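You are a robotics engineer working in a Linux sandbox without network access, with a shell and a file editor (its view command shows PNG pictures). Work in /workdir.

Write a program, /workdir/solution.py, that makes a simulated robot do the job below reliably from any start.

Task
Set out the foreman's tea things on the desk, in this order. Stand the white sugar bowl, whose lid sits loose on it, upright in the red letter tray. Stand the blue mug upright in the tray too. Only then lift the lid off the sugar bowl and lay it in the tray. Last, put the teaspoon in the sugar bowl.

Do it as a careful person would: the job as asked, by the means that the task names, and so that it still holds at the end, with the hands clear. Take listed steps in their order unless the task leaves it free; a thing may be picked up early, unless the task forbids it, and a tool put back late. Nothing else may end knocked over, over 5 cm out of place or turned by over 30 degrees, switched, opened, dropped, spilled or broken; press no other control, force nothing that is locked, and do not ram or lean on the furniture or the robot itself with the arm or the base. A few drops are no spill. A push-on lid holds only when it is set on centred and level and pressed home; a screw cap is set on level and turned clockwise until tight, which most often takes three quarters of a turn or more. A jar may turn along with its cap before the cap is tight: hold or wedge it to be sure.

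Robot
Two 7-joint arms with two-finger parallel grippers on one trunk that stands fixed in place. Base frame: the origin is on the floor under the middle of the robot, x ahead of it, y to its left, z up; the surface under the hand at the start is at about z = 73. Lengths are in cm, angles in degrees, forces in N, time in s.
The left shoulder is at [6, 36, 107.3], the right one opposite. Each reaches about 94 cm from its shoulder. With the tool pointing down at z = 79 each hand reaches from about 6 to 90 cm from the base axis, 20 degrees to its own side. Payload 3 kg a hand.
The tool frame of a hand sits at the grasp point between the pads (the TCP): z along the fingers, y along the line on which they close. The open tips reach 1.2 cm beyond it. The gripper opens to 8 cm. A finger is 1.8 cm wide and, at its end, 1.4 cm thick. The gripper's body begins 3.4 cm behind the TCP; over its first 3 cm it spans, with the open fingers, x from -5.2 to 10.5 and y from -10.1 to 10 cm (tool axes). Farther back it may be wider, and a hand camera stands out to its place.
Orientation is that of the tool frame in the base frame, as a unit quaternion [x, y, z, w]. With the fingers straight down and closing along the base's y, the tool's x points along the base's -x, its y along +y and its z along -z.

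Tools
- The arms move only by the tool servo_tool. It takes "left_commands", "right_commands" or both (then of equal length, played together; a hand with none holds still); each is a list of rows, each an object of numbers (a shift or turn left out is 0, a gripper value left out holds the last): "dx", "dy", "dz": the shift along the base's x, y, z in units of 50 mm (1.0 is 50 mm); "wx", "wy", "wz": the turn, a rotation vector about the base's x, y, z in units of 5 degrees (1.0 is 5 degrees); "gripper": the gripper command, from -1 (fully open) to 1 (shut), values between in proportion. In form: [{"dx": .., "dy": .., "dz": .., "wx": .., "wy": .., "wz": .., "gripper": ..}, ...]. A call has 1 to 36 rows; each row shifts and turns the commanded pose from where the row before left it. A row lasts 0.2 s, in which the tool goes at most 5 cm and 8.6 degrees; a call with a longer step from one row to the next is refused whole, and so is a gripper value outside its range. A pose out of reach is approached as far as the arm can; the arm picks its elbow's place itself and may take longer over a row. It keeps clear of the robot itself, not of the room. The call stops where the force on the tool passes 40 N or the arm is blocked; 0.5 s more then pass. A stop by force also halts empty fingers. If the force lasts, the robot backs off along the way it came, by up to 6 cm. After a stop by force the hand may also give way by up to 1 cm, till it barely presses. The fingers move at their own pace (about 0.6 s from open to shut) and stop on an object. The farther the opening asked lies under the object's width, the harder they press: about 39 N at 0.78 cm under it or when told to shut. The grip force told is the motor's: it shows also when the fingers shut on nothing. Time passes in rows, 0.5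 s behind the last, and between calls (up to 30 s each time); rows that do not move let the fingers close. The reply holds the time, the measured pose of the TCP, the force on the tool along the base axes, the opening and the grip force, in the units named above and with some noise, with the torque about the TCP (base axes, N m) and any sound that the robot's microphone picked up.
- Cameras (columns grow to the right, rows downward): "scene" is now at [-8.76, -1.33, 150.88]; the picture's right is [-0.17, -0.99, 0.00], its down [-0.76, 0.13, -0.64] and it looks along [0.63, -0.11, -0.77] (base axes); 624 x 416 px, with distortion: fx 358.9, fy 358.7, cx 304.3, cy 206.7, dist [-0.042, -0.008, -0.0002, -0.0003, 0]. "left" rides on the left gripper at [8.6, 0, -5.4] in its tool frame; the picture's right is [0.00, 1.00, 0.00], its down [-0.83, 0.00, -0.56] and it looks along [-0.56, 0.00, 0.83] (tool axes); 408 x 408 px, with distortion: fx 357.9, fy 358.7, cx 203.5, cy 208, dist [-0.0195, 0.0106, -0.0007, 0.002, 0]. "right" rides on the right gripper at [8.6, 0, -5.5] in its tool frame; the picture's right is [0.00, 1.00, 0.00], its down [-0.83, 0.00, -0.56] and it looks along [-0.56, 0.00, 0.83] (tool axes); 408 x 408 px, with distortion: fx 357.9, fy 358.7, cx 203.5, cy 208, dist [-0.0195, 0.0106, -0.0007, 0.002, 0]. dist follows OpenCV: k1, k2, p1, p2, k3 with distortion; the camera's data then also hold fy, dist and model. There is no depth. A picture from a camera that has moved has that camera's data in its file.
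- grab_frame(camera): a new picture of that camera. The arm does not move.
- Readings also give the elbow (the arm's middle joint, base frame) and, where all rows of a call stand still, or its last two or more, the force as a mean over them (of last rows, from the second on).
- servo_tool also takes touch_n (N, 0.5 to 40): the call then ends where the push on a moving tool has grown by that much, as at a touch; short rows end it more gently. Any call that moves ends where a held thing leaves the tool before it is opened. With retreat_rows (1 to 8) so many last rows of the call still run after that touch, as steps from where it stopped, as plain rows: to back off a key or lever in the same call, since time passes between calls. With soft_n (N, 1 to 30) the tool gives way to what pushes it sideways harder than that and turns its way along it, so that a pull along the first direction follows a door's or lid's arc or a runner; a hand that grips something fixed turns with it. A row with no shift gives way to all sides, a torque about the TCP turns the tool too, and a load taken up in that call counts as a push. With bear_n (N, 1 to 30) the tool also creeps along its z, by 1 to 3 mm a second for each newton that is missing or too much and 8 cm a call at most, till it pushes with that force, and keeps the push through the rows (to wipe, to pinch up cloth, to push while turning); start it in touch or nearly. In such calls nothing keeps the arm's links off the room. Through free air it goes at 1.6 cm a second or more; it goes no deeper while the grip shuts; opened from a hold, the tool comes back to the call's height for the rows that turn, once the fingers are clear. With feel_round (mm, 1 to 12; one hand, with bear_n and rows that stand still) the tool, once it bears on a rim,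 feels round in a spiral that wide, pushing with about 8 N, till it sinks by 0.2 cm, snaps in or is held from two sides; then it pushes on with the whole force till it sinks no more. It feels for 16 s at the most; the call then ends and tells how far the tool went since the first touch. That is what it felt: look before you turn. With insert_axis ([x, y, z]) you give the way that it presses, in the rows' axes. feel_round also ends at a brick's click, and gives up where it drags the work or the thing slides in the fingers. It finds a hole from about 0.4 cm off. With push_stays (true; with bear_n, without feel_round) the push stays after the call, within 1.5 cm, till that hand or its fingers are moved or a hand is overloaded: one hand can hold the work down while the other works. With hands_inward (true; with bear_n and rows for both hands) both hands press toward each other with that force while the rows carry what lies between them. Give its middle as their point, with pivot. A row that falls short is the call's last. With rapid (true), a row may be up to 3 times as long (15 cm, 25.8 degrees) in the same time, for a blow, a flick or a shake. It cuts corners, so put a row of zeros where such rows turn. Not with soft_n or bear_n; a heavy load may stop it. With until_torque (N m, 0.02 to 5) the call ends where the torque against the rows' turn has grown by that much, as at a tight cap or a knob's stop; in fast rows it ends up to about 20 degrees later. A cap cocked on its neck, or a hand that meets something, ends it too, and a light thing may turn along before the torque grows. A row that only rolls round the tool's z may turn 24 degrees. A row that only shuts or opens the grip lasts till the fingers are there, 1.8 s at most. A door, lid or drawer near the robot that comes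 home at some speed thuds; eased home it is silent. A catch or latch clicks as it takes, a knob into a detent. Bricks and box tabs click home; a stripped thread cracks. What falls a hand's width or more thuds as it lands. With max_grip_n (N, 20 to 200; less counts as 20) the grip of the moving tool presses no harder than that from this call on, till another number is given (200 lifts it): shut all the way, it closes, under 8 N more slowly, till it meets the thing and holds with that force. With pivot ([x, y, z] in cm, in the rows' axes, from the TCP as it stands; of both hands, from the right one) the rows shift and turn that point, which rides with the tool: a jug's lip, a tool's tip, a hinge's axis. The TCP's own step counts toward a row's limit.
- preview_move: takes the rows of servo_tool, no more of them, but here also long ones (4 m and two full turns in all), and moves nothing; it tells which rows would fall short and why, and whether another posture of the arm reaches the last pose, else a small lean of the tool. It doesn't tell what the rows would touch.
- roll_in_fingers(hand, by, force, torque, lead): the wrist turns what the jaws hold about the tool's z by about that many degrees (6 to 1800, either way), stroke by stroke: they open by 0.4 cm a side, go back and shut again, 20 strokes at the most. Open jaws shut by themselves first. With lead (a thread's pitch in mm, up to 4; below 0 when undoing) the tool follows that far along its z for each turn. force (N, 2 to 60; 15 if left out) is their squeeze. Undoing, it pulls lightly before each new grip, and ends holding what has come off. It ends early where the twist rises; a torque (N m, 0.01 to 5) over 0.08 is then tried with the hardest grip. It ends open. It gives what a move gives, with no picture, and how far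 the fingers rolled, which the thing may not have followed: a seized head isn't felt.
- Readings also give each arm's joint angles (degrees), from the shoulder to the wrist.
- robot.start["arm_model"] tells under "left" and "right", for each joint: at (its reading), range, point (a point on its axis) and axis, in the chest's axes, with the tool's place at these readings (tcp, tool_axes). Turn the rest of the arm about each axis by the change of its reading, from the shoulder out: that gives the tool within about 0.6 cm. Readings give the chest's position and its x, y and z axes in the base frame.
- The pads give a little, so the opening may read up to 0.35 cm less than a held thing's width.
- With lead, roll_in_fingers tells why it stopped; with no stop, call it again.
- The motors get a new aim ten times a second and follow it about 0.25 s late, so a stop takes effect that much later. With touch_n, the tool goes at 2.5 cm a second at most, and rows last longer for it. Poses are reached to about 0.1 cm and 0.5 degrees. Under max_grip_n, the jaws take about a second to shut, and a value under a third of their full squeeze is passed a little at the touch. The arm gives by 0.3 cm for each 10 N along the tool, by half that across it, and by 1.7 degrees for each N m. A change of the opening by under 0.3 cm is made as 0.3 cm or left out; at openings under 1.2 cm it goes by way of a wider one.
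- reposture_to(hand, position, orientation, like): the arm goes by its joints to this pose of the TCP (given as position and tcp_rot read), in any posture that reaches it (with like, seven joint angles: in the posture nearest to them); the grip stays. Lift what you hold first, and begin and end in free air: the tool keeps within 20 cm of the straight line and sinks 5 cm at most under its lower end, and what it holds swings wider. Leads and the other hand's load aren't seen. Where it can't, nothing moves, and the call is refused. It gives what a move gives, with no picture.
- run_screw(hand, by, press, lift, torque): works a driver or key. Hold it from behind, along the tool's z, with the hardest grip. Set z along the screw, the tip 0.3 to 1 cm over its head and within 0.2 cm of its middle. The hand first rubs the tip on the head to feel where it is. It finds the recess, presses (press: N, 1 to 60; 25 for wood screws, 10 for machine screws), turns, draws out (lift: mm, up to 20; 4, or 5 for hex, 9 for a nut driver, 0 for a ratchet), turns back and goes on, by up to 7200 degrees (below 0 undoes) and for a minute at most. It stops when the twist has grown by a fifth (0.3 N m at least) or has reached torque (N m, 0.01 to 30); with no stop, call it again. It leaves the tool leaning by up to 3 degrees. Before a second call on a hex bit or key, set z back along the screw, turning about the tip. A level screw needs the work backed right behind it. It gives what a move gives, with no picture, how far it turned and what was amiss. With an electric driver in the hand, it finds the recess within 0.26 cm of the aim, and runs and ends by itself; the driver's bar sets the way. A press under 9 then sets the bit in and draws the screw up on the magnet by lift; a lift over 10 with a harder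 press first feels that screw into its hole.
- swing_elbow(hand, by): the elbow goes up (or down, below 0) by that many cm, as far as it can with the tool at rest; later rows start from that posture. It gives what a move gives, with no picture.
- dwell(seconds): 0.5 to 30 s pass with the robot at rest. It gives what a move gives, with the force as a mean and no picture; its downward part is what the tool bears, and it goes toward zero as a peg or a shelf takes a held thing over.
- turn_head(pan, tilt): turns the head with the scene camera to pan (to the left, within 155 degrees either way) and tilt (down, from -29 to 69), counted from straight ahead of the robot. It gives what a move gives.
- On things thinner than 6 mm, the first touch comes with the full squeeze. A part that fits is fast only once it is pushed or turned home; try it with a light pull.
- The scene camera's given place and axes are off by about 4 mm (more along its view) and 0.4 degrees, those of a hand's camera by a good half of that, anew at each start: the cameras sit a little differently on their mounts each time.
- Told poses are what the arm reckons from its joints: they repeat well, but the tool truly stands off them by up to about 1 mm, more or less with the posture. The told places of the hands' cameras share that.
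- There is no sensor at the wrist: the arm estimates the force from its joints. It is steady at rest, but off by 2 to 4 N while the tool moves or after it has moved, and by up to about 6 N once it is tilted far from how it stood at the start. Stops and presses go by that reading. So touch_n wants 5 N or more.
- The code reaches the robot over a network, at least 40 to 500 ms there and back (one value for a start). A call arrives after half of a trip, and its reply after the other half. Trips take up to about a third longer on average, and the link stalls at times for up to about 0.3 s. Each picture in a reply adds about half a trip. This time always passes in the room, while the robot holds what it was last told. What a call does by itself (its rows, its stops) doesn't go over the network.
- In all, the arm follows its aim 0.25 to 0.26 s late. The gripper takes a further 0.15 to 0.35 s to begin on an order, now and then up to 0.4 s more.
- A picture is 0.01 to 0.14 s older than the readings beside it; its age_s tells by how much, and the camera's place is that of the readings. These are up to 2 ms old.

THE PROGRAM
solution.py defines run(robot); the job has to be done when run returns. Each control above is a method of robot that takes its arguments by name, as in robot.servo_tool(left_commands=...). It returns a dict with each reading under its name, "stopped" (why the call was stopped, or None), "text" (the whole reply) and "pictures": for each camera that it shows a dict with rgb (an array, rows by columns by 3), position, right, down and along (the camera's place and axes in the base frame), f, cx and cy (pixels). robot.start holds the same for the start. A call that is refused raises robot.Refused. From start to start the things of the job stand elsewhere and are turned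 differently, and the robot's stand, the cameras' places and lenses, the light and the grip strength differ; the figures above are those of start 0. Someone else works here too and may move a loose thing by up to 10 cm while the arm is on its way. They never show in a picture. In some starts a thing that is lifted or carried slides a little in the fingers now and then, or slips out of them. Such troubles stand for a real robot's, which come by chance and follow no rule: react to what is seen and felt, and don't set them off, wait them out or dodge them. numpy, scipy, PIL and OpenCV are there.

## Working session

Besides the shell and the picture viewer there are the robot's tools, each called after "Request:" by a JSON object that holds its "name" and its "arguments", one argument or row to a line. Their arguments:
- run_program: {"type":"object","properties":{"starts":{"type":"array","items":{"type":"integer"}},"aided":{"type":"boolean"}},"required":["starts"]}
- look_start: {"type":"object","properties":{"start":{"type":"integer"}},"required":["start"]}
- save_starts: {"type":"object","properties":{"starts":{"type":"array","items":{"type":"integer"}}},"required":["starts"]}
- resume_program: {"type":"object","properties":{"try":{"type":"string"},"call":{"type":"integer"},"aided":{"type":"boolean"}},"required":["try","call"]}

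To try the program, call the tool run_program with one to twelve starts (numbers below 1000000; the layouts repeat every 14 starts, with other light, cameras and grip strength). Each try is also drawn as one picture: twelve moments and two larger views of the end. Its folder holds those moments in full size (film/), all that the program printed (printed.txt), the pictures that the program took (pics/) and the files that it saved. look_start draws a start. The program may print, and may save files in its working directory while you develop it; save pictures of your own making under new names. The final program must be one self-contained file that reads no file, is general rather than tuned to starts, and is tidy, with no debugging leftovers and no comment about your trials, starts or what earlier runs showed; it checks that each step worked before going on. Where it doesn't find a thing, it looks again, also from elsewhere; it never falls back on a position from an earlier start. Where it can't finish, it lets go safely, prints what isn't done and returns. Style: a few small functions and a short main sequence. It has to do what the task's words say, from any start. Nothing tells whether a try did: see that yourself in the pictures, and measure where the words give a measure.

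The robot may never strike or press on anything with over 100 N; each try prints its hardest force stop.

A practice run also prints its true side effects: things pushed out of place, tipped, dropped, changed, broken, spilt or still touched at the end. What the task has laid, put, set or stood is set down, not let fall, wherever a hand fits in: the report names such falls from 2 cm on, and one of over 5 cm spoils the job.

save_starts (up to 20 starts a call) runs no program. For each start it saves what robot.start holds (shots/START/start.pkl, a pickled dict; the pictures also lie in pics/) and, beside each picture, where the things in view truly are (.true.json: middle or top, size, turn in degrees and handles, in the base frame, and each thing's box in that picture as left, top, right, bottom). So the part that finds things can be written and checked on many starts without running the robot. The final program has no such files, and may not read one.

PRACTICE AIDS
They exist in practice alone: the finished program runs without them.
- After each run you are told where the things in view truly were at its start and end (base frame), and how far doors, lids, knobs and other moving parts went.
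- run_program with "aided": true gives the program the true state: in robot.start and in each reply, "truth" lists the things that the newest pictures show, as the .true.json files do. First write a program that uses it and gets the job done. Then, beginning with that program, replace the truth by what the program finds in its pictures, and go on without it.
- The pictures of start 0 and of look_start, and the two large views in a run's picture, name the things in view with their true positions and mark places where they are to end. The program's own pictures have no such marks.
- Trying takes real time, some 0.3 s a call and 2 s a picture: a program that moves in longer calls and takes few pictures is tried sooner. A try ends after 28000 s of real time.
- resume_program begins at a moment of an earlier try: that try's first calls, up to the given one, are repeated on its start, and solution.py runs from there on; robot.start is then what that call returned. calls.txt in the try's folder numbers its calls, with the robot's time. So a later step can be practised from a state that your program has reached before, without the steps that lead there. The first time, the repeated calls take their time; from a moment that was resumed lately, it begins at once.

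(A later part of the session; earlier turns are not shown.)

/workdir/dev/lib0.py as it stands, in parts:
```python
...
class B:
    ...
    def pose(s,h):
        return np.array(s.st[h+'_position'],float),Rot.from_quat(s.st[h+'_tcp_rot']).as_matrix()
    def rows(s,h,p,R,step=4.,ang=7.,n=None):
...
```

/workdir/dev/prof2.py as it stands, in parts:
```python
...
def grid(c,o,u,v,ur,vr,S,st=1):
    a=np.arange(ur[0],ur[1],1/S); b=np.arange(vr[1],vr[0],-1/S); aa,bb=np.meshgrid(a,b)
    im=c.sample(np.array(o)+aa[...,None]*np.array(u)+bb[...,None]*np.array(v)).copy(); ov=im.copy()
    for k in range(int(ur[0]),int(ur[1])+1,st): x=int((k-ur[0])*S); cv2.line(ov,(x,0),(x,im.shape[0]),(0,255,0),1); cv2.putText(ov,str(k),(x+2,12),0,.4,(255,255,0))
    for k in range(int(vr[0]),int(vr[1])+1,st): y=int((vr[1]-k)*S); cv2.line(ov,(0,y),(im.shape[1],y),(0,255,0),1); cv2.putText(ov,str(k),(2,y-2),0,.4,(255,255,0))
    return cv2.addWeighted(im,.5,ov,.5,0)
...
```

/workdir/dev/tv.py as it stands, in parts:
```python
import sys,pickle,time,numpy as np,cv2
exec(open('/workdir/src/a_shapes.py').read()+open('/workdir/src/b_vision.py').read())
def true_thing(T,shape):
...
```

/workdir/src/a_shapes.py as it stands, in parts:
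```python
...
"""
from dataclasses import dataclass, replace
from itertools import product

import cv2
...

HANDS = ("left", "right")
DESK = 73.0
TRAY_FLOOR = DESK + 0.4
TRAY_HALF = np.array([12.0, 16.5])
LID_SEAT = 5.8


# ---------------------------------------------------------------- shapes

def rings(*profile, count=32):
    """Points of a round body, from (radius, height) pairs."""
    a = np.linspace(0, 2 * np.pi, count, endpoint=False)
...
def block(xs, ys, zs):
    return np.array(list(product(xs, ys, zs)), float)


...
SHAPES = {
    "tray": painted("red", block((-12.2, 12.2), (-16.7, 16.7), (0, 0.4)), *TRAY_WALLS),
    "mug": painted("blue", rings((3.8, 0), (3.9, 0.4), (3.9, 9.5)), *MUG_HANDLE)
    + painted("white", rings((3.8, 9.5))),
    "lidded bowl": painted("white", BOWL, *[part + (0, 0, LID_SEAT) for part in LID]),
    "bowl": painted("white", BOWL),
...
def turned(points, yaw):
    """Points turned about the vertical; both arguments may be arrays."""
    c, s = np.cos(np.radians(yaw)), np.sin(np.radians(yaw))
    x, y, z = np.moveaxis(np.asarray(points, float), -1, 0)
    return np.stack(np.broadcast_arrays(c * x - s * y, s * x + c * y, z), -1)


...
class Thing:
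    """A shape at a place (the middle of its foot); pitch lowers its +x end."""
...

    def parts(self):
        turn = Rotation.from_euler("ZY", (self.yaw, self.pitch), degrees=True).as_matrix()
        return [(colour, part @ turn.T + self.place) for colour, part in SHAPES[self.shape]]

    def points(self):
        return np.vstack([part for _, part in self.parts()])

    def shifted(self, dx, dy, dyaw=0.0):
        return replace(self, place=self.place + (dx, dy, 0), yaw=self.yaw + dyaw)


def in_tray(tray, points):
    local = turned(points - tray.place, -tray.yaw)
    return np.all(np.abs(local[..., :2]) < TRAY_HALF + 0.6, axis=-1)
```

View /workdir/dev/v.png

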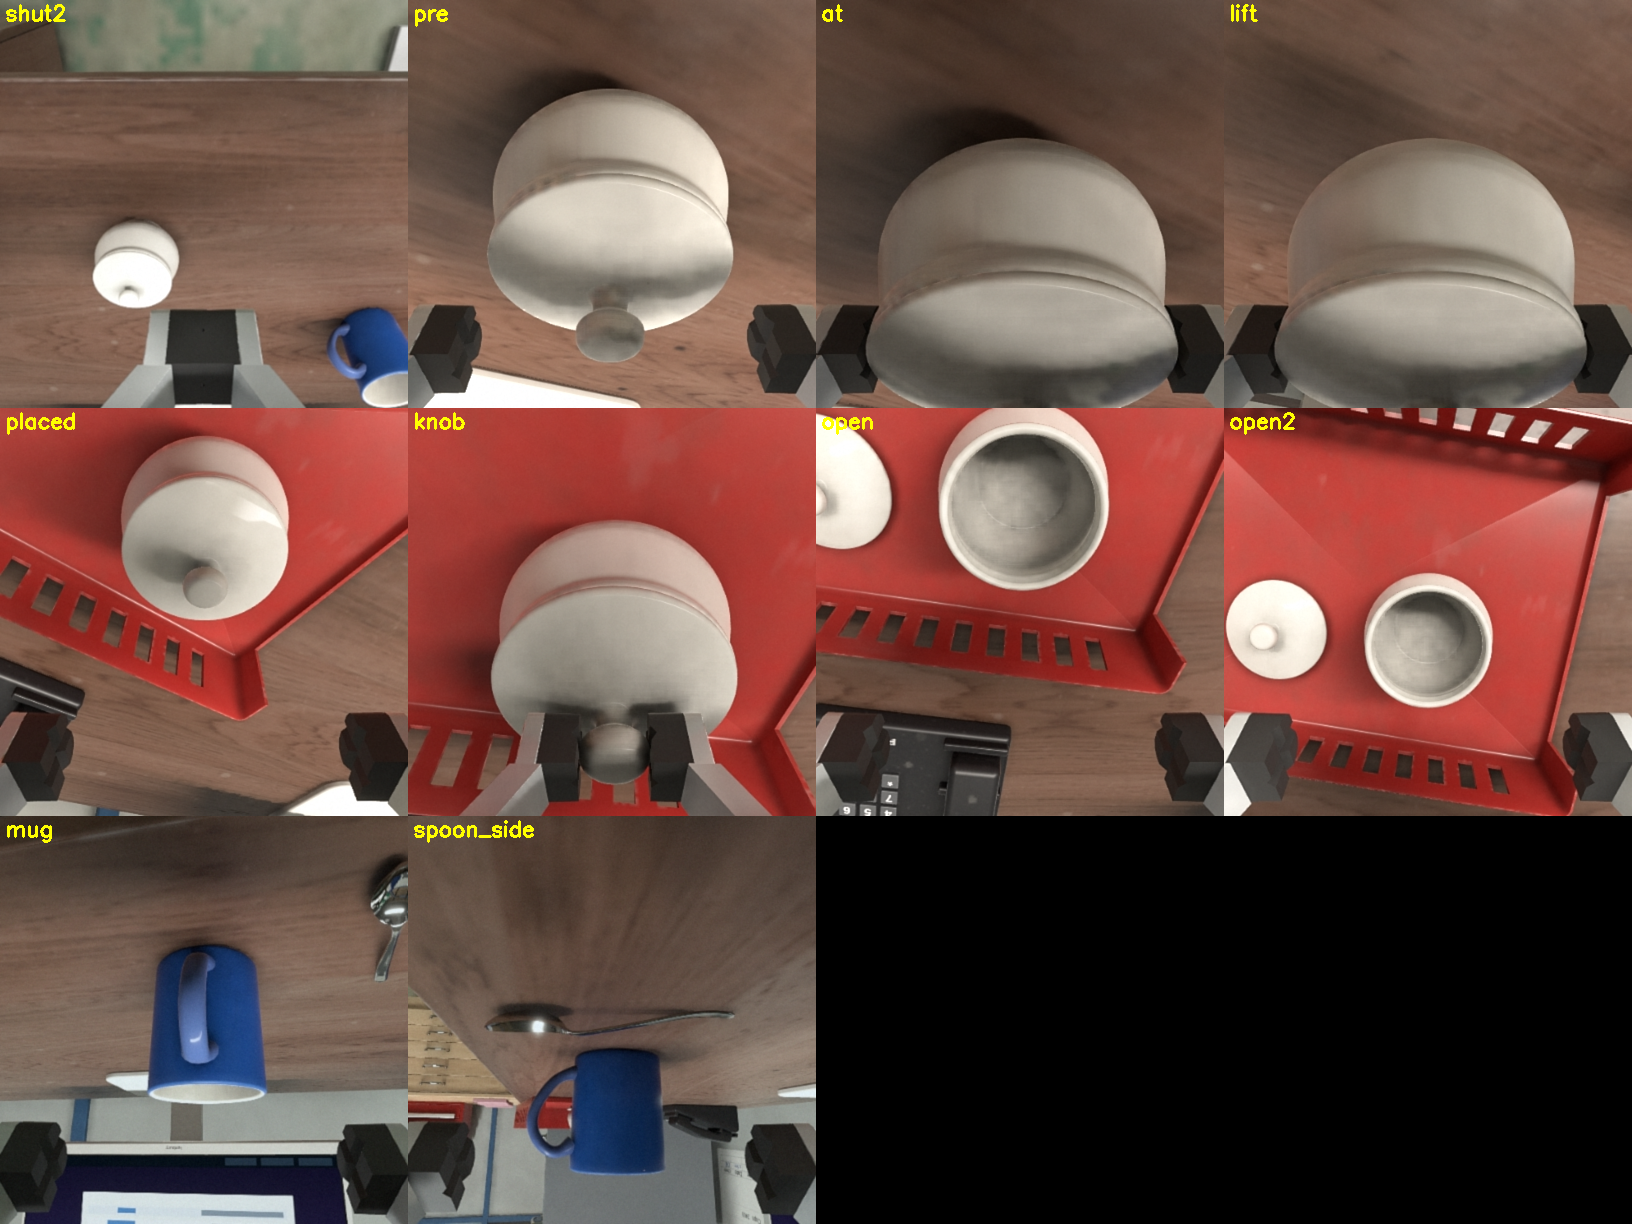

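```bash
cd /workdir; cp src/a_shapes.py src/a_shapes.old; cp src/b_vision.py src/b_vision.old
python3 - <<'E'
s=open('src/a_shapes.py').read()
s=s.replace('''from dataclasses import dataclass, replace
from itertools import product
''','''from collections import namedtuple
from copy import copy
from dataclasses import dataclass, replace
from itertools import product
''')
s=s.replace('''HANDS = ("left", "right")
''','')
s=s.replace('''LID_SEAT = 5.8

''','''LID_SEAT = 5.8


class Mishap(Exception):
    """Something went otherwise than planned; the step can be tried again."""

''')
s=s.replace('''    def parts(self):
        turn = Rotation.from_euler("ZY", (self.yaw, self.pitch), degrees=True).as_matrix()
        return [(colour, part @ turn.T + self.place) for colour, part in SHAPES[self.shape]]

    def points(self):
        return np.vstack([part for _, part in self.parts()])
''','''    def turn(self):
        return Rotation.from_euler("ZY", (self.yaw, self.pitch), degrees=True).as_matrix()

    def parts(self):
        turn = self.turn()
        return [part @ turn.T + self.place for _, part in SHAPES[self.shape]]

    def points(self):
        return np.vstack(self.parts())
''')
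s=s.replace('''def in_tray(tray, points):
    local = turned(points - tray.place, -tray.yaw)
    return np.all(np.abs(local[..., :2]) < TRAY_HALF + 0.6, axis=-1)
''','''def in_tray(tray, thing):
    return np.all(np.abs(turned(thing.place - tray.place, -tray.yaw)[:2]) < TRAY_HALF)
''')
open('src/a_shapes.py','w').write(s)
E
cat > src/b_vision.py <<'E'


# ---------------------------------------------------------------- seeing

CELL = 0.25
GRID = np.stack(np.meshgrid(np.arange(15, 125, CELL), np.arange(-90, 100, CELL), [0.0],
                            indexing="ij"), -1)[:, :, 0]
WORK_AREA = (GRID[..., 0] > 48) & (GRID[..., 0] < 101)
GOOD_FIT = {"tray": 0.9, "mug": 0.62, "lidded bowl": 0.8, "bowl": 0.8, "lid": 0.8, "spoon": 0.7}


def on_grid(points):
    """The grid's column and row for each point."""
    return (points[..., 1::-1] - GRID[0, 0, 1::-1]) / CELL


def fill(image, corners, value):
    hull = cv2.convexHull(np.clip(corners * 16, -1e5, 1e5).round().astype(np.int32))
    cv2.fillConvexPoly(image, hull, value, cv2.LINE_8, 4)


def pick(image, pixels):
    """The image's values at these columns and rows, and 0 outside of it."""
    column, row = np.round(pixels).astype(int).T
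    inside = (column >= 0) & (column < image.shape[1]) & (row >= 0) & (row < image.shape[0])
    return image[row * inside, column * inside] * inside


def disc(radius):
    size = 2 * int(round(radius)) + 1
    return cv2.getStructuringElement(cv2.MORPH_ELLIPSE, (size, size))


def ramp(value, middle, width):
    return np.clip((value - middle) / width, -1, 1)


def local_mean(image, mask, size):
    """The mean of the masked pixels round each pixel."""
    weight = np.float32(mask) + 1e-4
    values = np.where(mask, image, image[mask].mean() if mask.any() else 0)
    return cv2.blur(np.float32(values * weight), (size, size)) / cv2.blur(weight, (size, size))


def sort_colours(rgb, scale):
    """For each colour a map from -1 (not it) to 1 (it); scale is in pixels per cm."""
    r, light, b = np.moveaxis(np.log(cv2.GaussianBlur(rgb, (0, 0), 0.8) + np.float32(4)), -1, 0)
    redness, blueness = r - light, b - light
    wood, red = (redness > 0.17) & (redness < 0.52) & (blueness < -0.03), redness > 0.62
    pale = light - 2.5 * np.minimum(redness, 0.45) - 2 * np.maximum(blueness, 0)
    white = ramp(pale, np.median(pale[wood | red] if (wood | red).any() else pale) + 0.6, 0.2)
    wood &= white < 0
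    broad, size = disc(2 * scale), int(6 * scale)
    tray = cv2.morphologyEx(np.uint8(red), cv2.MORPH_CLOSE, broad) > 0
    ground_redness, ground_light = (np.where(tray, local_mean(tone, red, size), local_mean(tone, wood, size))
                                    for tone in (redness, light))
    odd = np.maximum(1 - redness / ground_redness, 0) / 0.4 + np.abs(light - ground_light) / 0.6
    bulky = cv2.dilate(cv2.morphologyEx(np.uint8(odd > 0.9), cv2.MORPH_OPEN, broad), disc(0.3 * scale))
    return {"wood": np.float32(wood), "white": white, "blue": ramp(blueness, 0.15, 0.1),
            "red": ramp(redness, 0.62, 0.12) * (wood | (redness > 0.52)),
            "metal": ramp(odd, 0.9, 0.6) * (1 - bulky)}


class View:
    """A picture with its camera, its colour maps and the pixels that nothing known hides."""

    def __init__(self, picture, sideways=0.0):
        self.rgb = np.asarray(picture["rgb"], np.uint8)
        self.axes = Rotation.from_matrix([picture[k] for k in ("right", "down", "along")]).as_matrix()
        self.eye = np.array(picture["position"], float) + sideways * self.axes[0]
        self.focal = np.array([picture["f"], picture.get("fy", picture["f"])], float)
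        self.centre = np.array([picture["cx"], picture["cy"]], float)
        self.dist = np.array(picture.get("dist", np.zeros(5)), float)
        self.clear = np.ones(self.rgb.shape[:2], np.uint8)
        self.colours = sort_colours(self.rgb, self.focal[0] / max(self.eye[2] - DESK, 14))

    def project(self, points):
        q = (points - self.eye) @ self.axes.T
        x, y = np.moveaxis(np.clip(q[..., :2] / np.maximum(q[..., 2:], 0.5), -4, 4), -1, 0)
        k1, k2, p1, p2, k3 = self.dist
        r2 = np.minimum(x * x + y * y, 1.6)
        gain = 1 + r2 * (k1 + r2 * (k2 + r2 * k3))
        return np.stack([x * gain + 2 * p1 * x * y + p2 * (r2 + 2 * x * x),
                         y * gain + p1 * (r2 + 2 * y * y) + 2 * p2 * x * y], -1) * self.focal + self.centre

    def flatten(self, image, height):
        """The image as it lies on the level plane at that height, on the desk's grid."""
        pixels = self.project(GRID + (0, 0, height)).astype(np.float32)
        return cv2.remap(np.float32(image), pixels, None, cv2.INTER_LINEAR)

    def cover(self, parts):
        mask = np.zeros_like(self.clear)
        for part in parts:
            fill(mask, self.project(part), 1)
        return mask

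    def without(self, parts, margin=4):
        view = copy(self)
        view.clear = self.clear & (1 - cv2.dilate(self.cover(parts), disc(margin)))
        return view

    def share(self, thing):
        """How much of the thing is in sight."""
        return pick(self.clear, self.project(thing.points())).mean()

    def matches(self, thing):
        """For each of the thing's colours, how well it is met and on how many pixels."""
        masks = {colour: np.zeros_like(self.clear) for colour, _ in SHAPES[thing.shape]}
        for (colour, _), part in zip(SHAPES[thing.shape], thing.parts()):
            corners = self.project(part)
            for name, mask in masks.items():
                fill(mask, corners, int(name == colour))
        return [(cv2.mean(self.colours[colour], mask & self.clear)[0], cv2.countNonZero(mask & self.clear))
                for colour, mask in masks.items()]

    def score(self, thing):
        return sum(match * pixels for match, pixels in self.matches(thing))

    def quality(self, thing):
        """Near 1 where the thing has its colours and stands out from the ground."""
        cover, scale = self.cover(thing.parts()), self.focal[0] / np.linalg.norm(thing.place - self.eye)
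        rim = cv2.dilate(cover, disc(1.5 * scale + 2)) - cv2.dilate(cover, disc(0.4 * scale + 1))
        spill = cv2.mean(np.maximum(self.colours[SHAPES[thing.shape][0][0]], 0), rim & self.clear)[0]
        return (min(match for match, _ in self.matches(thing)) + 1) / 2 - spill


def climb(view, thing, step=1.0):
    """Shifts and turns the thing until it explains the picture best."""
    spin = {"tray": 3.0, "mug": 15.0, "spoon": 8.0}.get(thing.shape)
    moves = [(1, 0, 0), (-1, 0, 0), (0, 1, 0), (0, -1, 0)]
    if spin:
        moves += [(0, 0, spin), (0, 0, -spin)]
        moves += [(*turned((0, side, 0), thing.yaw)[:2], way * spin) for side in (-.5, .5) for way in (-1, 1)]
    best = view.score(thing)
    while step > 0.02:
        trials = [thing.shifted(*np.multiply(move, step)) for move in moves]
        scores = [view.score(trial) for trial in trials]
        if max(scores) > best:
            best, thing = max(scores), trials[int(np.argmax(scores))]
        else:
            step /= 2
    return thing


def refine(view, thing):
    """The best fit near the thing; a mug's handle is looked for all round."""
    thing = climb(view, thing)
    if thing.shape == "mug":
        other = max((thing.shifted(0, 0, turn) for turn in range(30, 331, 10)), key=view.score)
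        if view.score(other) > 1.004 * view.score(thing):
            thing = climb(view, other)
    return thing


def guesses(view, shape, count):
    """Places and turns where the shape's footprint has its colour and the ground round it hasn't."""
    height = {"tray": 3, "mug": 3, "lidded bowl": 5, "bowl": 5}.get(shape, 0.9)
    flat = view.flatten(np.maximum(view.colours[SHAPES[shape][0][0]], 0) * view.clear, DESK + height)
    reach = int(np.abs(Thing(shape, np.zeros(3)).points()[:, :2]).max() * 1.3 / CELL) + 8
    best, best_yaw = np.full(flat.shape, -1.0), np.zeros(flat.shape)
    for yaw in {"spoon": range(0, 360, 6), "tray": range(0, 180, 10)}.get(shape, [0]):
        foot = np.zeros((2 * reach + 1,) * 2, np.uint8)
        for part in Thing(shape, np.zeros(3), yaw).parts()[:1 if shape == "mug" else None]:
            fill(foot, part[:, 1::-1] / CELL + reach, 1)
        rim = cv2.dilate(foot, disc(7)) - cv2.dilate(foot, disc(2))
        match = cv2.filter2D(flat, -1, foot / foot.sum() - rim / rim.sum(), borderType=cv2.BORDER_CONSTANT)
        best_yaw[match > best] = yaw
        best = np.maximum(best, match)
    best[~WORK_AREA] = -1
    for _ in range(count):
        cell = np.unravel_index(np.argmax(best), best.shape)
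        if best[cell] > 0.15:
            for turn in (0, 180) if shape in ("tray", "spoon") else (0,):
                yield Thing(shape, GRID[cell] + (0, 0, DESK), best_yaw[cell] + turn)
        best[np.linalg.norm(GRID - GRID[cell], axis=-1) < 6] = -1


def detect(view, shape, tray):
    """The best good fit of the shape anywhere in the view, or None."""
    fits = []
    for thing in guesses(view, shape, 1 if shape == "tray" else 3):
        if tray and shape != "tray" and in_tray(tray, thing):
            thing = replace(thing, place=np.r_[thing.place[:2], TRAY_FLOOR])
        thing = refine(view, thing)
        if view.share(thing) > 0.8 and view.quality(thing) > GOOD_FIT[shape]:
            fits.append(thing)
    return max(fits, key=view.score, default=None)
E
cat > src/c_hands.py <<'E'


# ---------------------------------------------------------------- the hands

DOWN = Rotation.from_euler("y", 180, degrees=True)
HAND_BODY = [block((-3.1, 3.1), (-10.3, 10.3), (-10.5, -3.4)), block((-5.2, -3), (-2, 2), (-8.3, -4.5)),
             block((3, 8), (-2.2, 2.2), (-9, -6)), block((8, 10.5), (-2.2, 2.2), (-8, -4.9)),
             block((-4.5, 4.5), (-4.5, 4.5), (-30, -11))]


def rotation(pose):
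    return Rotation.from_euler("ZYX", pose[..., 3:] * (1, -1, 1), degrees=True) * DOWN


def placed(points, pose):
    """Points of the tool frame in the base frame."""
    return rotation(pose).apply(points) + pose[:3]


def fingers(opening):
    return [block((-half, half), (side * opening / 2, side * (opening / 2 + thick)), span)
            for side in (-1, 1) for half, thick, span in ((0.9, 1.8, (-1, 1.2)), (1.1, 2.9, (-3.4, -1)))]


def hand_points(opening):
    """Points that fill the hand, in the tool frame."""
    spans = [zip(part.min(0), part.max(0)) for part in fingers(opening) + HAND_BODY]
    return np.vstack([block(*(np.linspace(a, b, int((b - a) / 1.6) + 2) for a, b in span)) for span in spans])


def raised(pose, by):
    return pose + (0, 0, by, 0, 0, 0)


def backed(pose, by):
    """The pose shifted level towards the camera's side."""
    return pose + np.r_[turned((-by, 0, 0), pose[3]), 0, 0, 0]


def in_steps(corners, step):
    """Poses along the corners, at most that many cm and 7 degrees apart."""
    poses = [corners[0]]
    for a, b in zip(corners, corners[1:]):
        count = max(np.linalg.norm((b - a)[:3]) / step, np.abs(b - a)[3:].sum() / 7)
        poses += list(np.linspace(a, b, int(np.ceil(count - 1e-6)) + 1)[1:])
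    return np.array(poses)


class Hand:
    """One arm with its gripper and camera; load holds the parts of what it carries."""

    def __init__(self, robot, name):
        self.robot, self.name, self.side = robot, name, 1 if name == "left" else -1
        self.shoulder = np.array([6, 36 * self.side, 107.3])
        self.rest = np.array([35, 48 * self.side, 108, 0, 0, 0.0])
        self.reading, self.load, self.sideways = robot.start, [], 0.0
        self.pose = self.measured()

    @property
    def width(self):
        return self.reading[self.name + "_grip_width"]

    def measured(self):
        turn = Rotation.from_quat(self.reading[self.name + "_tcp_rot"]) * DOWN.inv()
        angles = turn.as_euler("ZYX", degrees=True) * (1, -1, 1)
        return self.unwound(np.r_[self.reading[self.name + "_position"], angles])

    def twist(self, poses):
        """How far the wrist is turned from the middle of its range."""
        x, y, _ = np.moveaxis(poses[..., :3] - self.shoulder, -1, 0)
        return poses[..., 3] - np.degrees(np.arctan2(y, x)) + 45 * self.side

    def unwound(self, poses):
        return poses - np.multiply.outer(np.round(self.twist(poses) / 360), (0, 0, 0, 360, 0, 0))

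    def strain(self, poses):
        """A cost for each pose that grows near the arm's limits, and is endless beyond them."""
        axis = rotation(poses).apply((0, 0, 1))
        flange = poses[:, :3] - 20.7 * axis - self.shoulder
        outward = flange - axis * np.sum(flange * axis, 1, keepdims=True)
        wrist = flange - 8.8 * outward / np.linalg.norm(outward, axis=1, keepdims=True)
        span, level = np.linalg.norm(wrist, axis=1), np.linalg.norm(wrist[:, :2], axis=1)
        forearm = np.arccos(np.clip((476 + span ** 2) / (78.6 * span), -1, 1)) - np.arctan2(wrist[:, 2], level)
        tool = np.arctan2(-axis[:, 2], np.sum(axis[:, :2] * wrist[:, :2], 1) / level)
        bend, twist = np.degrees(tool - forearm) - 12, np.abs(self.twist(poses))
        cost = ((np.maximum(span - 62, 0) / 4) ** 2 + (np.maximum(18 - bend, 0) / 8) ** 2 + (twist / 140) ** 4
                + (poses[:, 4] / 30) ** 4 + np.abs(poses[:, 4]) / 40 + np.abs(poses[:, 5]) / 5)
        return np.where((span < 70.8) & (twist < 152) & (np.abs(poses[:, 4]) < 42), cost, np.inf)

    def send(self, rows, **options):
        self.reading = self.robot.servo_tool(**{self.name + "_commands": rows}, **options)
        return self.reading["stopped"]

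    def follow(self, poses, step=4.5, **options):
        """Goes through the poses; tells why it stopped, or None."""
        way = in_steps([self.pose, *poses], step)
        turns = rotation(way)
        rows = [dict(zip(("dx", "dy", "dz", "wx", "wy", "wz"), map(float, np.r_[
            way[i + 1, :3] - way[i, :3], (turns[i + 1] * turns[i].inv()).as_rotvec(degrees=True)] / 5)))
            for i in range(len(way) - 1)]
        for first in range(0, len(rows), 36):
            stopped = self.send(rows[first:first + 36], **options)
            if stopped:
                self.pose = self.measured()
                return stopped
        self.pose = way[-1]
        if np.linalg.norm((self.measured() - self.pose)[:3]) > 0.8:
            self.pose = self.measured()
            return "the arm fell short"
        return None

    def move(self, *poses, step=4.5):
        stopped = self.follow(poses, step)
        if stopped:
            raise Mishap(stopped)

    def feel(self, pose, step=0.5):
        """Goes slowly towards the pose until it touches something; tells how far it stayed off."""
        self.follow([pose], step, touch_n=6)
        return np.linalg.norm((self.measured() - pose)[:3])

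    def grip(self, opening):
        command = {"gripper": float(1 - opening / 4)}
        self.send([command, {}, {}, {}])

    def view(self):
        self.reading = self.robot.grab_frame(camera=self.name)
        view, pose = View(self.reading["pictures"][self.name], self.sideways), self.measured()
        view = view.without([placed(part, pose) for part in fingers(self.width)], 14)
        return view.without([placed(part, pose) for part in self.load], 18)

    def calibrate(self):
        """Finds how far the camera sits to the side, from where it sees the shut pads."""
        self.grip(0)
        view, pose = self.view(), self.measured()
        spot = placed(np.array([0.9, 0, 0.3]), pose)
        column, row = view.project(spot)
        line = np.log(view.rgb[int(row) - 8:int(row) + 9, :, 1].mean(0) + 4)
        slope = np.gradient(line)
        pixel = np.arange(len(line))
        offsets, reach = np.arange(-25, 25, 0.25), np.arange(28, 48, 0.5)
        mirror = [np.sum(np.maximum(-np.interp(column + o - reach, pixel, slope), 0)
                         * np.maximum(np.interp(column + o + reach, pixel, slope), 0)) for o in offsets]
        self.sideways -= offsets[np.argmax(mirror)] * ((spot - view.eye) @ view.axes[2]) / view.focal[0]
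        self.grip(8)
E
cat > src/d_plan.py <<'E'


# ---------------------------------------------------------------- planning

# The opening to come with, how far behind the thing the fingers go down, how far they feel
# beyond the grasp for the bowl's shoulder or the desk, and the widths of a sound hold.
Grip = namedtuple("Grip", "opening behind beyond least most")
GRIPS = {"bowl": Grip(8.0, 2.6, 0.4, 7.72, 8.0), "mug": Grip(3.6, 0, 0, 0.2, 1.1),
         "lid": Grip(4.6, 0, 0, 1.4, 2.3), "spoon": Grip(2.6, 0, 0.4, 0.25, 1.2)}
Move = namedtuple("Move", "cost hand thing grasp goal release")
RELAY_COST = 5.0


def by_tips(tips, yaw, tilt, roll=0.0):
    """The pose that has the middle of the fingertips at that point."""
    pose = np.r_[tips, yaw, tilt, roll]
    return np.r_[placed(np.array([0, 0, -1.2]), pose), pose[3:]]


def grasps(name, thing):
    """The poses in which a hand may take the thing."""
    yaws = range(0, 360, 15)
    if name == "bowl":
        poses = [by_tips(thing.place + (0, 0, 5.15 + tilt / 150), yaw, tilt)
                 for yaw, tilt in product(yaws, (0, 10, 20, 28))]
    elif name == "lid":
        poses = [by_tips(thing.place + (0, 0, 2.2 + tilt / 150), yaw, tilt)
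                 for yaw, tilt in product(yaws, (0, 10, 20, 28))]
    elif name == "mug":
        poses = [by_tips(thing.place + turned((3.7, 0, 6.5 + tilt / 29), at), at + side, tilt)
                 for at, side, tilt in product(yaws, (-90, 90), (0, 15, 25, 35))
                 if np.cos(np.radians(at - thing.yaw)) < 0.6]
    else:
        holds = [(-2, 180, -40, 0), (-2, 180, -30, 0), (-2, 0, 22, 0)]
        holds += product((-2, 0.5), (0, 180), (0,), (0, -20, 20))
        poses = [by_tips(thing.place + turned((along, 0, 0.9 * np.sin(np.radians(abs(tilt)))
                                               + 2.6 * np.sin(np.radians(abs(roll)))), thing.yaw),
                         thing.yaw + flip, tilt, roll) for along, flip, tilt, roll in holds]
    return np.array(poses)


def carried(poses, thing, goal):
    """Where hands that hold the thing at these poses are once it lies like the goal."""
    places = (poses[:, :3] - thing.place) @ thing.turn() @ goal.turn().T + goal.place
    angles = poses[:, 3:] + (goal.yaw - thing.yaw, 0, 0)
    angles[:, 1] -= (goal.pitch - thing.pitch) * np.cos(np.radians(poses[:, 3] - thing.yaw))
    return np.c_[places, angles]


def clearance(heights, points):
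    """How high the points are, at the least, above what stands under them."""
    return np.min(points[:, 2] - pick(heights, on_grid(points)))


def detour(hand, poses):
    """A small cost for going far from where the hand is, so that a new look keeps a good plan."""
    gap = poses - hand.pose
    return np.minimum(np.linalg.norm(gap[:, :2], axis=1) / 8 + np.abs(gap[:, 3:]).sum(1) / 40, 0.6)


def best_move(name, thing, goals, hands, heights, held=None):
    """The cheapest way to bring the thing to one of the goals, given as (cost, goal), or None."""
    grip, best = GRIPS[name], None
    body = hand_points(grip.opening)

    def fits(pose):
        return all(clearance(heights, placed(body, backed(pose, by))) > 0.4 for by in {0, grip.behind})

    takes = np.array([held]) if held is not None else np.reshape(
        [pose for pose in grasps(name, thing) if fits(pose)], (-1, 6))
    for hand in hands if len(takes) and goals else ():
        starts = hand.unwound(takes)
        ends = hand.unwound(np.vstack([carried(starts, thing, goal) for _, goal in goals]))
        costs = hand.strain(ends) + np.repeat([cost for cost, _ in goals], len(starts))
        costs += detour(hand, ends) if held is not None else np.tile(
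            hand.strain(starts) + detour(hand, starts), len(goals))
        costs += np.abs(ends[:, 3] - np.tile(starts[:, 3], len(goals))) / 400
        for i in np.argsort(costs)[:3000]:
            if costs[i] >= (best.cost if best else np.inf):
                break
            if fits(ends[i]):
                best = Move(costs[i], hand, thing, starts[i % len(starts)], goals[i // len(starts)][1], ends[i])
    return best


def lying_at(thing, places, heights):
    """The thing at each of the places in a number of turns, wherever it has room."""
    turns = range(0, 360, 30) if thing.shape in ("mug", "spoon") else range(-90, 91, 15)
    goals = [Thing(thing.shape, place, turn) for place, turn in product(places, turns)]
    return [goal for goal in goals if clearance(heights, goal.points()) > 0]


def tray_goals(name, thing, desk):
    """Free places in the tray, best in a corner and well away from what stands there."""
    tray = desk.things["tray"]
    others = [other.place for key, other in desk.things.items() if key not in (name, "tray")]
    spots = product(*((-5.4, 0, 5.4), (-9.6, 0, 9.6)) if name != "lid" else ((-6, -3, 0, 3, 6), range(-10, 11, 4)))
    places = [tray.place + turned((x, y, TRAY_FLOOR - DESK), tray.yaw) for x, y in spots]

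    def cost(place):
        crowding = sum(max(15 - np.linalg.norm((place - other)[:2]), 0) for other in others) / 5
        return crowding + (name != "lid") * (11 - np.linalg.norm((place - tray.place)[:2])) / 3

    return [(cost(goal.place), goal) for goal in lying_at(thing, places, desk.heights(1.8, name))]


def bowl_goals(name, thing, desk):
    """The spoon leaning steeply in the bowl, with its tip a little past the middle of the bottom."""
    spoons = [Thing("spoon", np.zeros(3), yaw, 56) for yaw in range(0, 360, 15)]
    return [(0.0, replace(spoon, place=desk.things["bowl"].place + turned((1.0, 0, 0.8), spoon.yaw)
                          - spoon.turn() @ (7, 0, 0.9))) for spoon in spoons]


def relay_goals(name, thing, desk):
    """Places on the bare desk from where the thing could be taken anew."""
    room = cv2.erode(np.uint8(desk.bare), disc(7.5 / CELL))
    places = [np.array([x, y, DESK]) for x, y in product(range(58, 83, 4), range(-40, 41, 8))]
    places = [place for place in places if pick(room, on_grid(place[None]))[0]]
    goals = lying_at(thing, sorted(places, key=lambda p: np.hypot(2 * (p[0] - 64), p[1])), desk.heights(4, name))
    return goals[:120] if name == "spoon" else goals[:120:3]


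def plan(name, aim, desk, hands):
    """The next move: straight to the aim or, where that is awkward, first to a handier place."""
    thing = desk.things[name]
    goals = aim(name, thing, desk)
    for margin in (1.5, 0.7):
        heights = desk.heights(margin, name)
        best = best_move(name, thing, goals, hands, heights)
        if not best or best.cost > RELAY_COST:
            onward = [best_move(name, stop, goals, hands, heights) for stop in relay_goals(name, thing, desk)]
            relay = best_move(name, thing, [(move.cost + RELAY_COST, move.thing) for move in onward if move],
                              hands, heights)
            best = min(filter(None, (best, relay)), key=lambda move: move.cost, default=None)
        if best:
            return best
    raise Mishap("there is no room for the hand")


def route(hand, end, heights):
    """Poses to the end, or above it, that keep the hand and its load just clear of everything."""
    points = np.vstack([hand_points(hand.width), *hand.load])
    gap, step = (1.4, 2.4) if hand.load else (2.5, 4.0)
    drawn_back = [np.r_[min(pose[0], 66), pose[1:]] for pose in (hand.pose, end)]
    ways = []
    for corners in ([hand.pose, end], [hand.pose, *drawn_back, end]):
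        way = in_steps(corners, step)
        need = np.array([pose[2] + gap - clearance(heights, placed(points, pose)) for pose in way])
        apart = step * np.abs(np.subtract.outer(np.arange(len(way)), np.arange(len(way))))
        way[:, 2] = np.maximum(way[:, 2], np.max(need - np.maximum(apart - step, 0), axis=1))
        ways.append(way)
    return min(ways, key=lambda way: way[:, 2].max() + len(way) / 2)
E
cat > src/e_job.py <<'E'


# ---------------------------------------------------------------- the desk and the job

SURVEY = [("left", 54, 45), ("left", 54, 15), ("right", 54, -10), ("right", 54, -35)]
SEARCH = [("left", 64, 5), ("left", 66, 35), ("left", 44, 25), ("right", 66, -20), ("right", 44, -15)]


class Desk:
    """What is known of the desk: the things of the job, bare wood and other clutter."""

    def __init__(self):
        self.shapes = {"tray": "tray", "mug": "mug", "bowl": "lidded bowl", "spoon": "spoon"}
        self.things = {}
        self.bare, self.covered = np.zeros((2, *GRID.shape[:2]), bool)

    def parts(self, *but):
        """The parts of all other things, without the tray's floor."""
        return [part for name, thing in self.things.items() if name not in but
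                for part in thing.parts()[name == "tray":]]

    def heights(self, margin, *but):
        """A height map of all other things, widened by the margin; clutter counts as tall."""
        heights = np.full(GRID.shape[:2], DESK - 0.6, np.float32)
        for part in sorted(self.parts(*but), key=lambda part: part[:, 2].max()):
            fill(heights, on_grid(part), part[:, 2].max())
        front = np.median(GRID[np.argmax(self.bare[:, self.bare.any(0)], axis=0), 0, 0])
        clutter = np.uint8(self.covered & ~self.bare & (GRID[..., 0] > front + 3) | (GRID[..., 0] > 102))
        clutter = cv2.dilate(cv2.erode(clutter, disc(1.5 / CELL)), disc(3 / CELL))
        return np.maximum(cv2.dilate(heights, disc(margin / CELL)), clutter * (DESK + 35))

    def note_ground(self, view, clutter=False):
        clear = view.without([part for thing in self.things.values() for part in thing.parts()], 8).clear
        self.bare |= view.flatten(view.colours["wood"] * clear, DESK) > 0.9
        self.covered |= clutter & (view.flatten((1 - view.colours["wood"]) * clear, DESK) > 0.9)

    def track(self, view, name):
        """Fits the thing anew if it should be in sight, and forgets it if it isn't there."""
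        view = view.without(self.parts(name, *["tray"] * (name != "spoon")))
        thing = self.things.get(name)
        if thing and view.share(thing) < (0.8 if name == "tray" else 0.55):
            return False
        thing = thing and refine(view, thing)
        if not thing or view.quality(thing) < GOOD_FIT[thing.shape]:
            thing = detect(view, self.shapes[name], self.things.get("tray"))
        if thing:
            self.things[name] = thing
        else:
            self.things.pop(name, None)
        return thing is not None


class Job:
    """The robot at work on the desk."""

    def __init__(self, robot):
        self.hands = {name: Hand(robot, name) for name in ("left", "right")}
        self.desk = Desk()
        self.held = None

    def travel(self, hand, pose):
        for other in self.hands.values():
            if other is not hand and not np.allclose(other.pose, other.rest):
                other.move(*route(other, other.rest, self.desk.heights(2.5)))
        hand.move(*route(hand, hand.unwound(pose), self.desk.heights(2.5, self.held)))

    def look(self, hand):
        """Takes a picture, brings the desk up to date and tells which things were seen."""
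        view, desk = hand.view(), self.desk
        seen = {name for name in desk.shapes if name != self.held and not desk.rides(name) and desk.track(view, name)}
        desk.note_ground(view)
        return view, seen
E
echo
```

```text
(no output)
```

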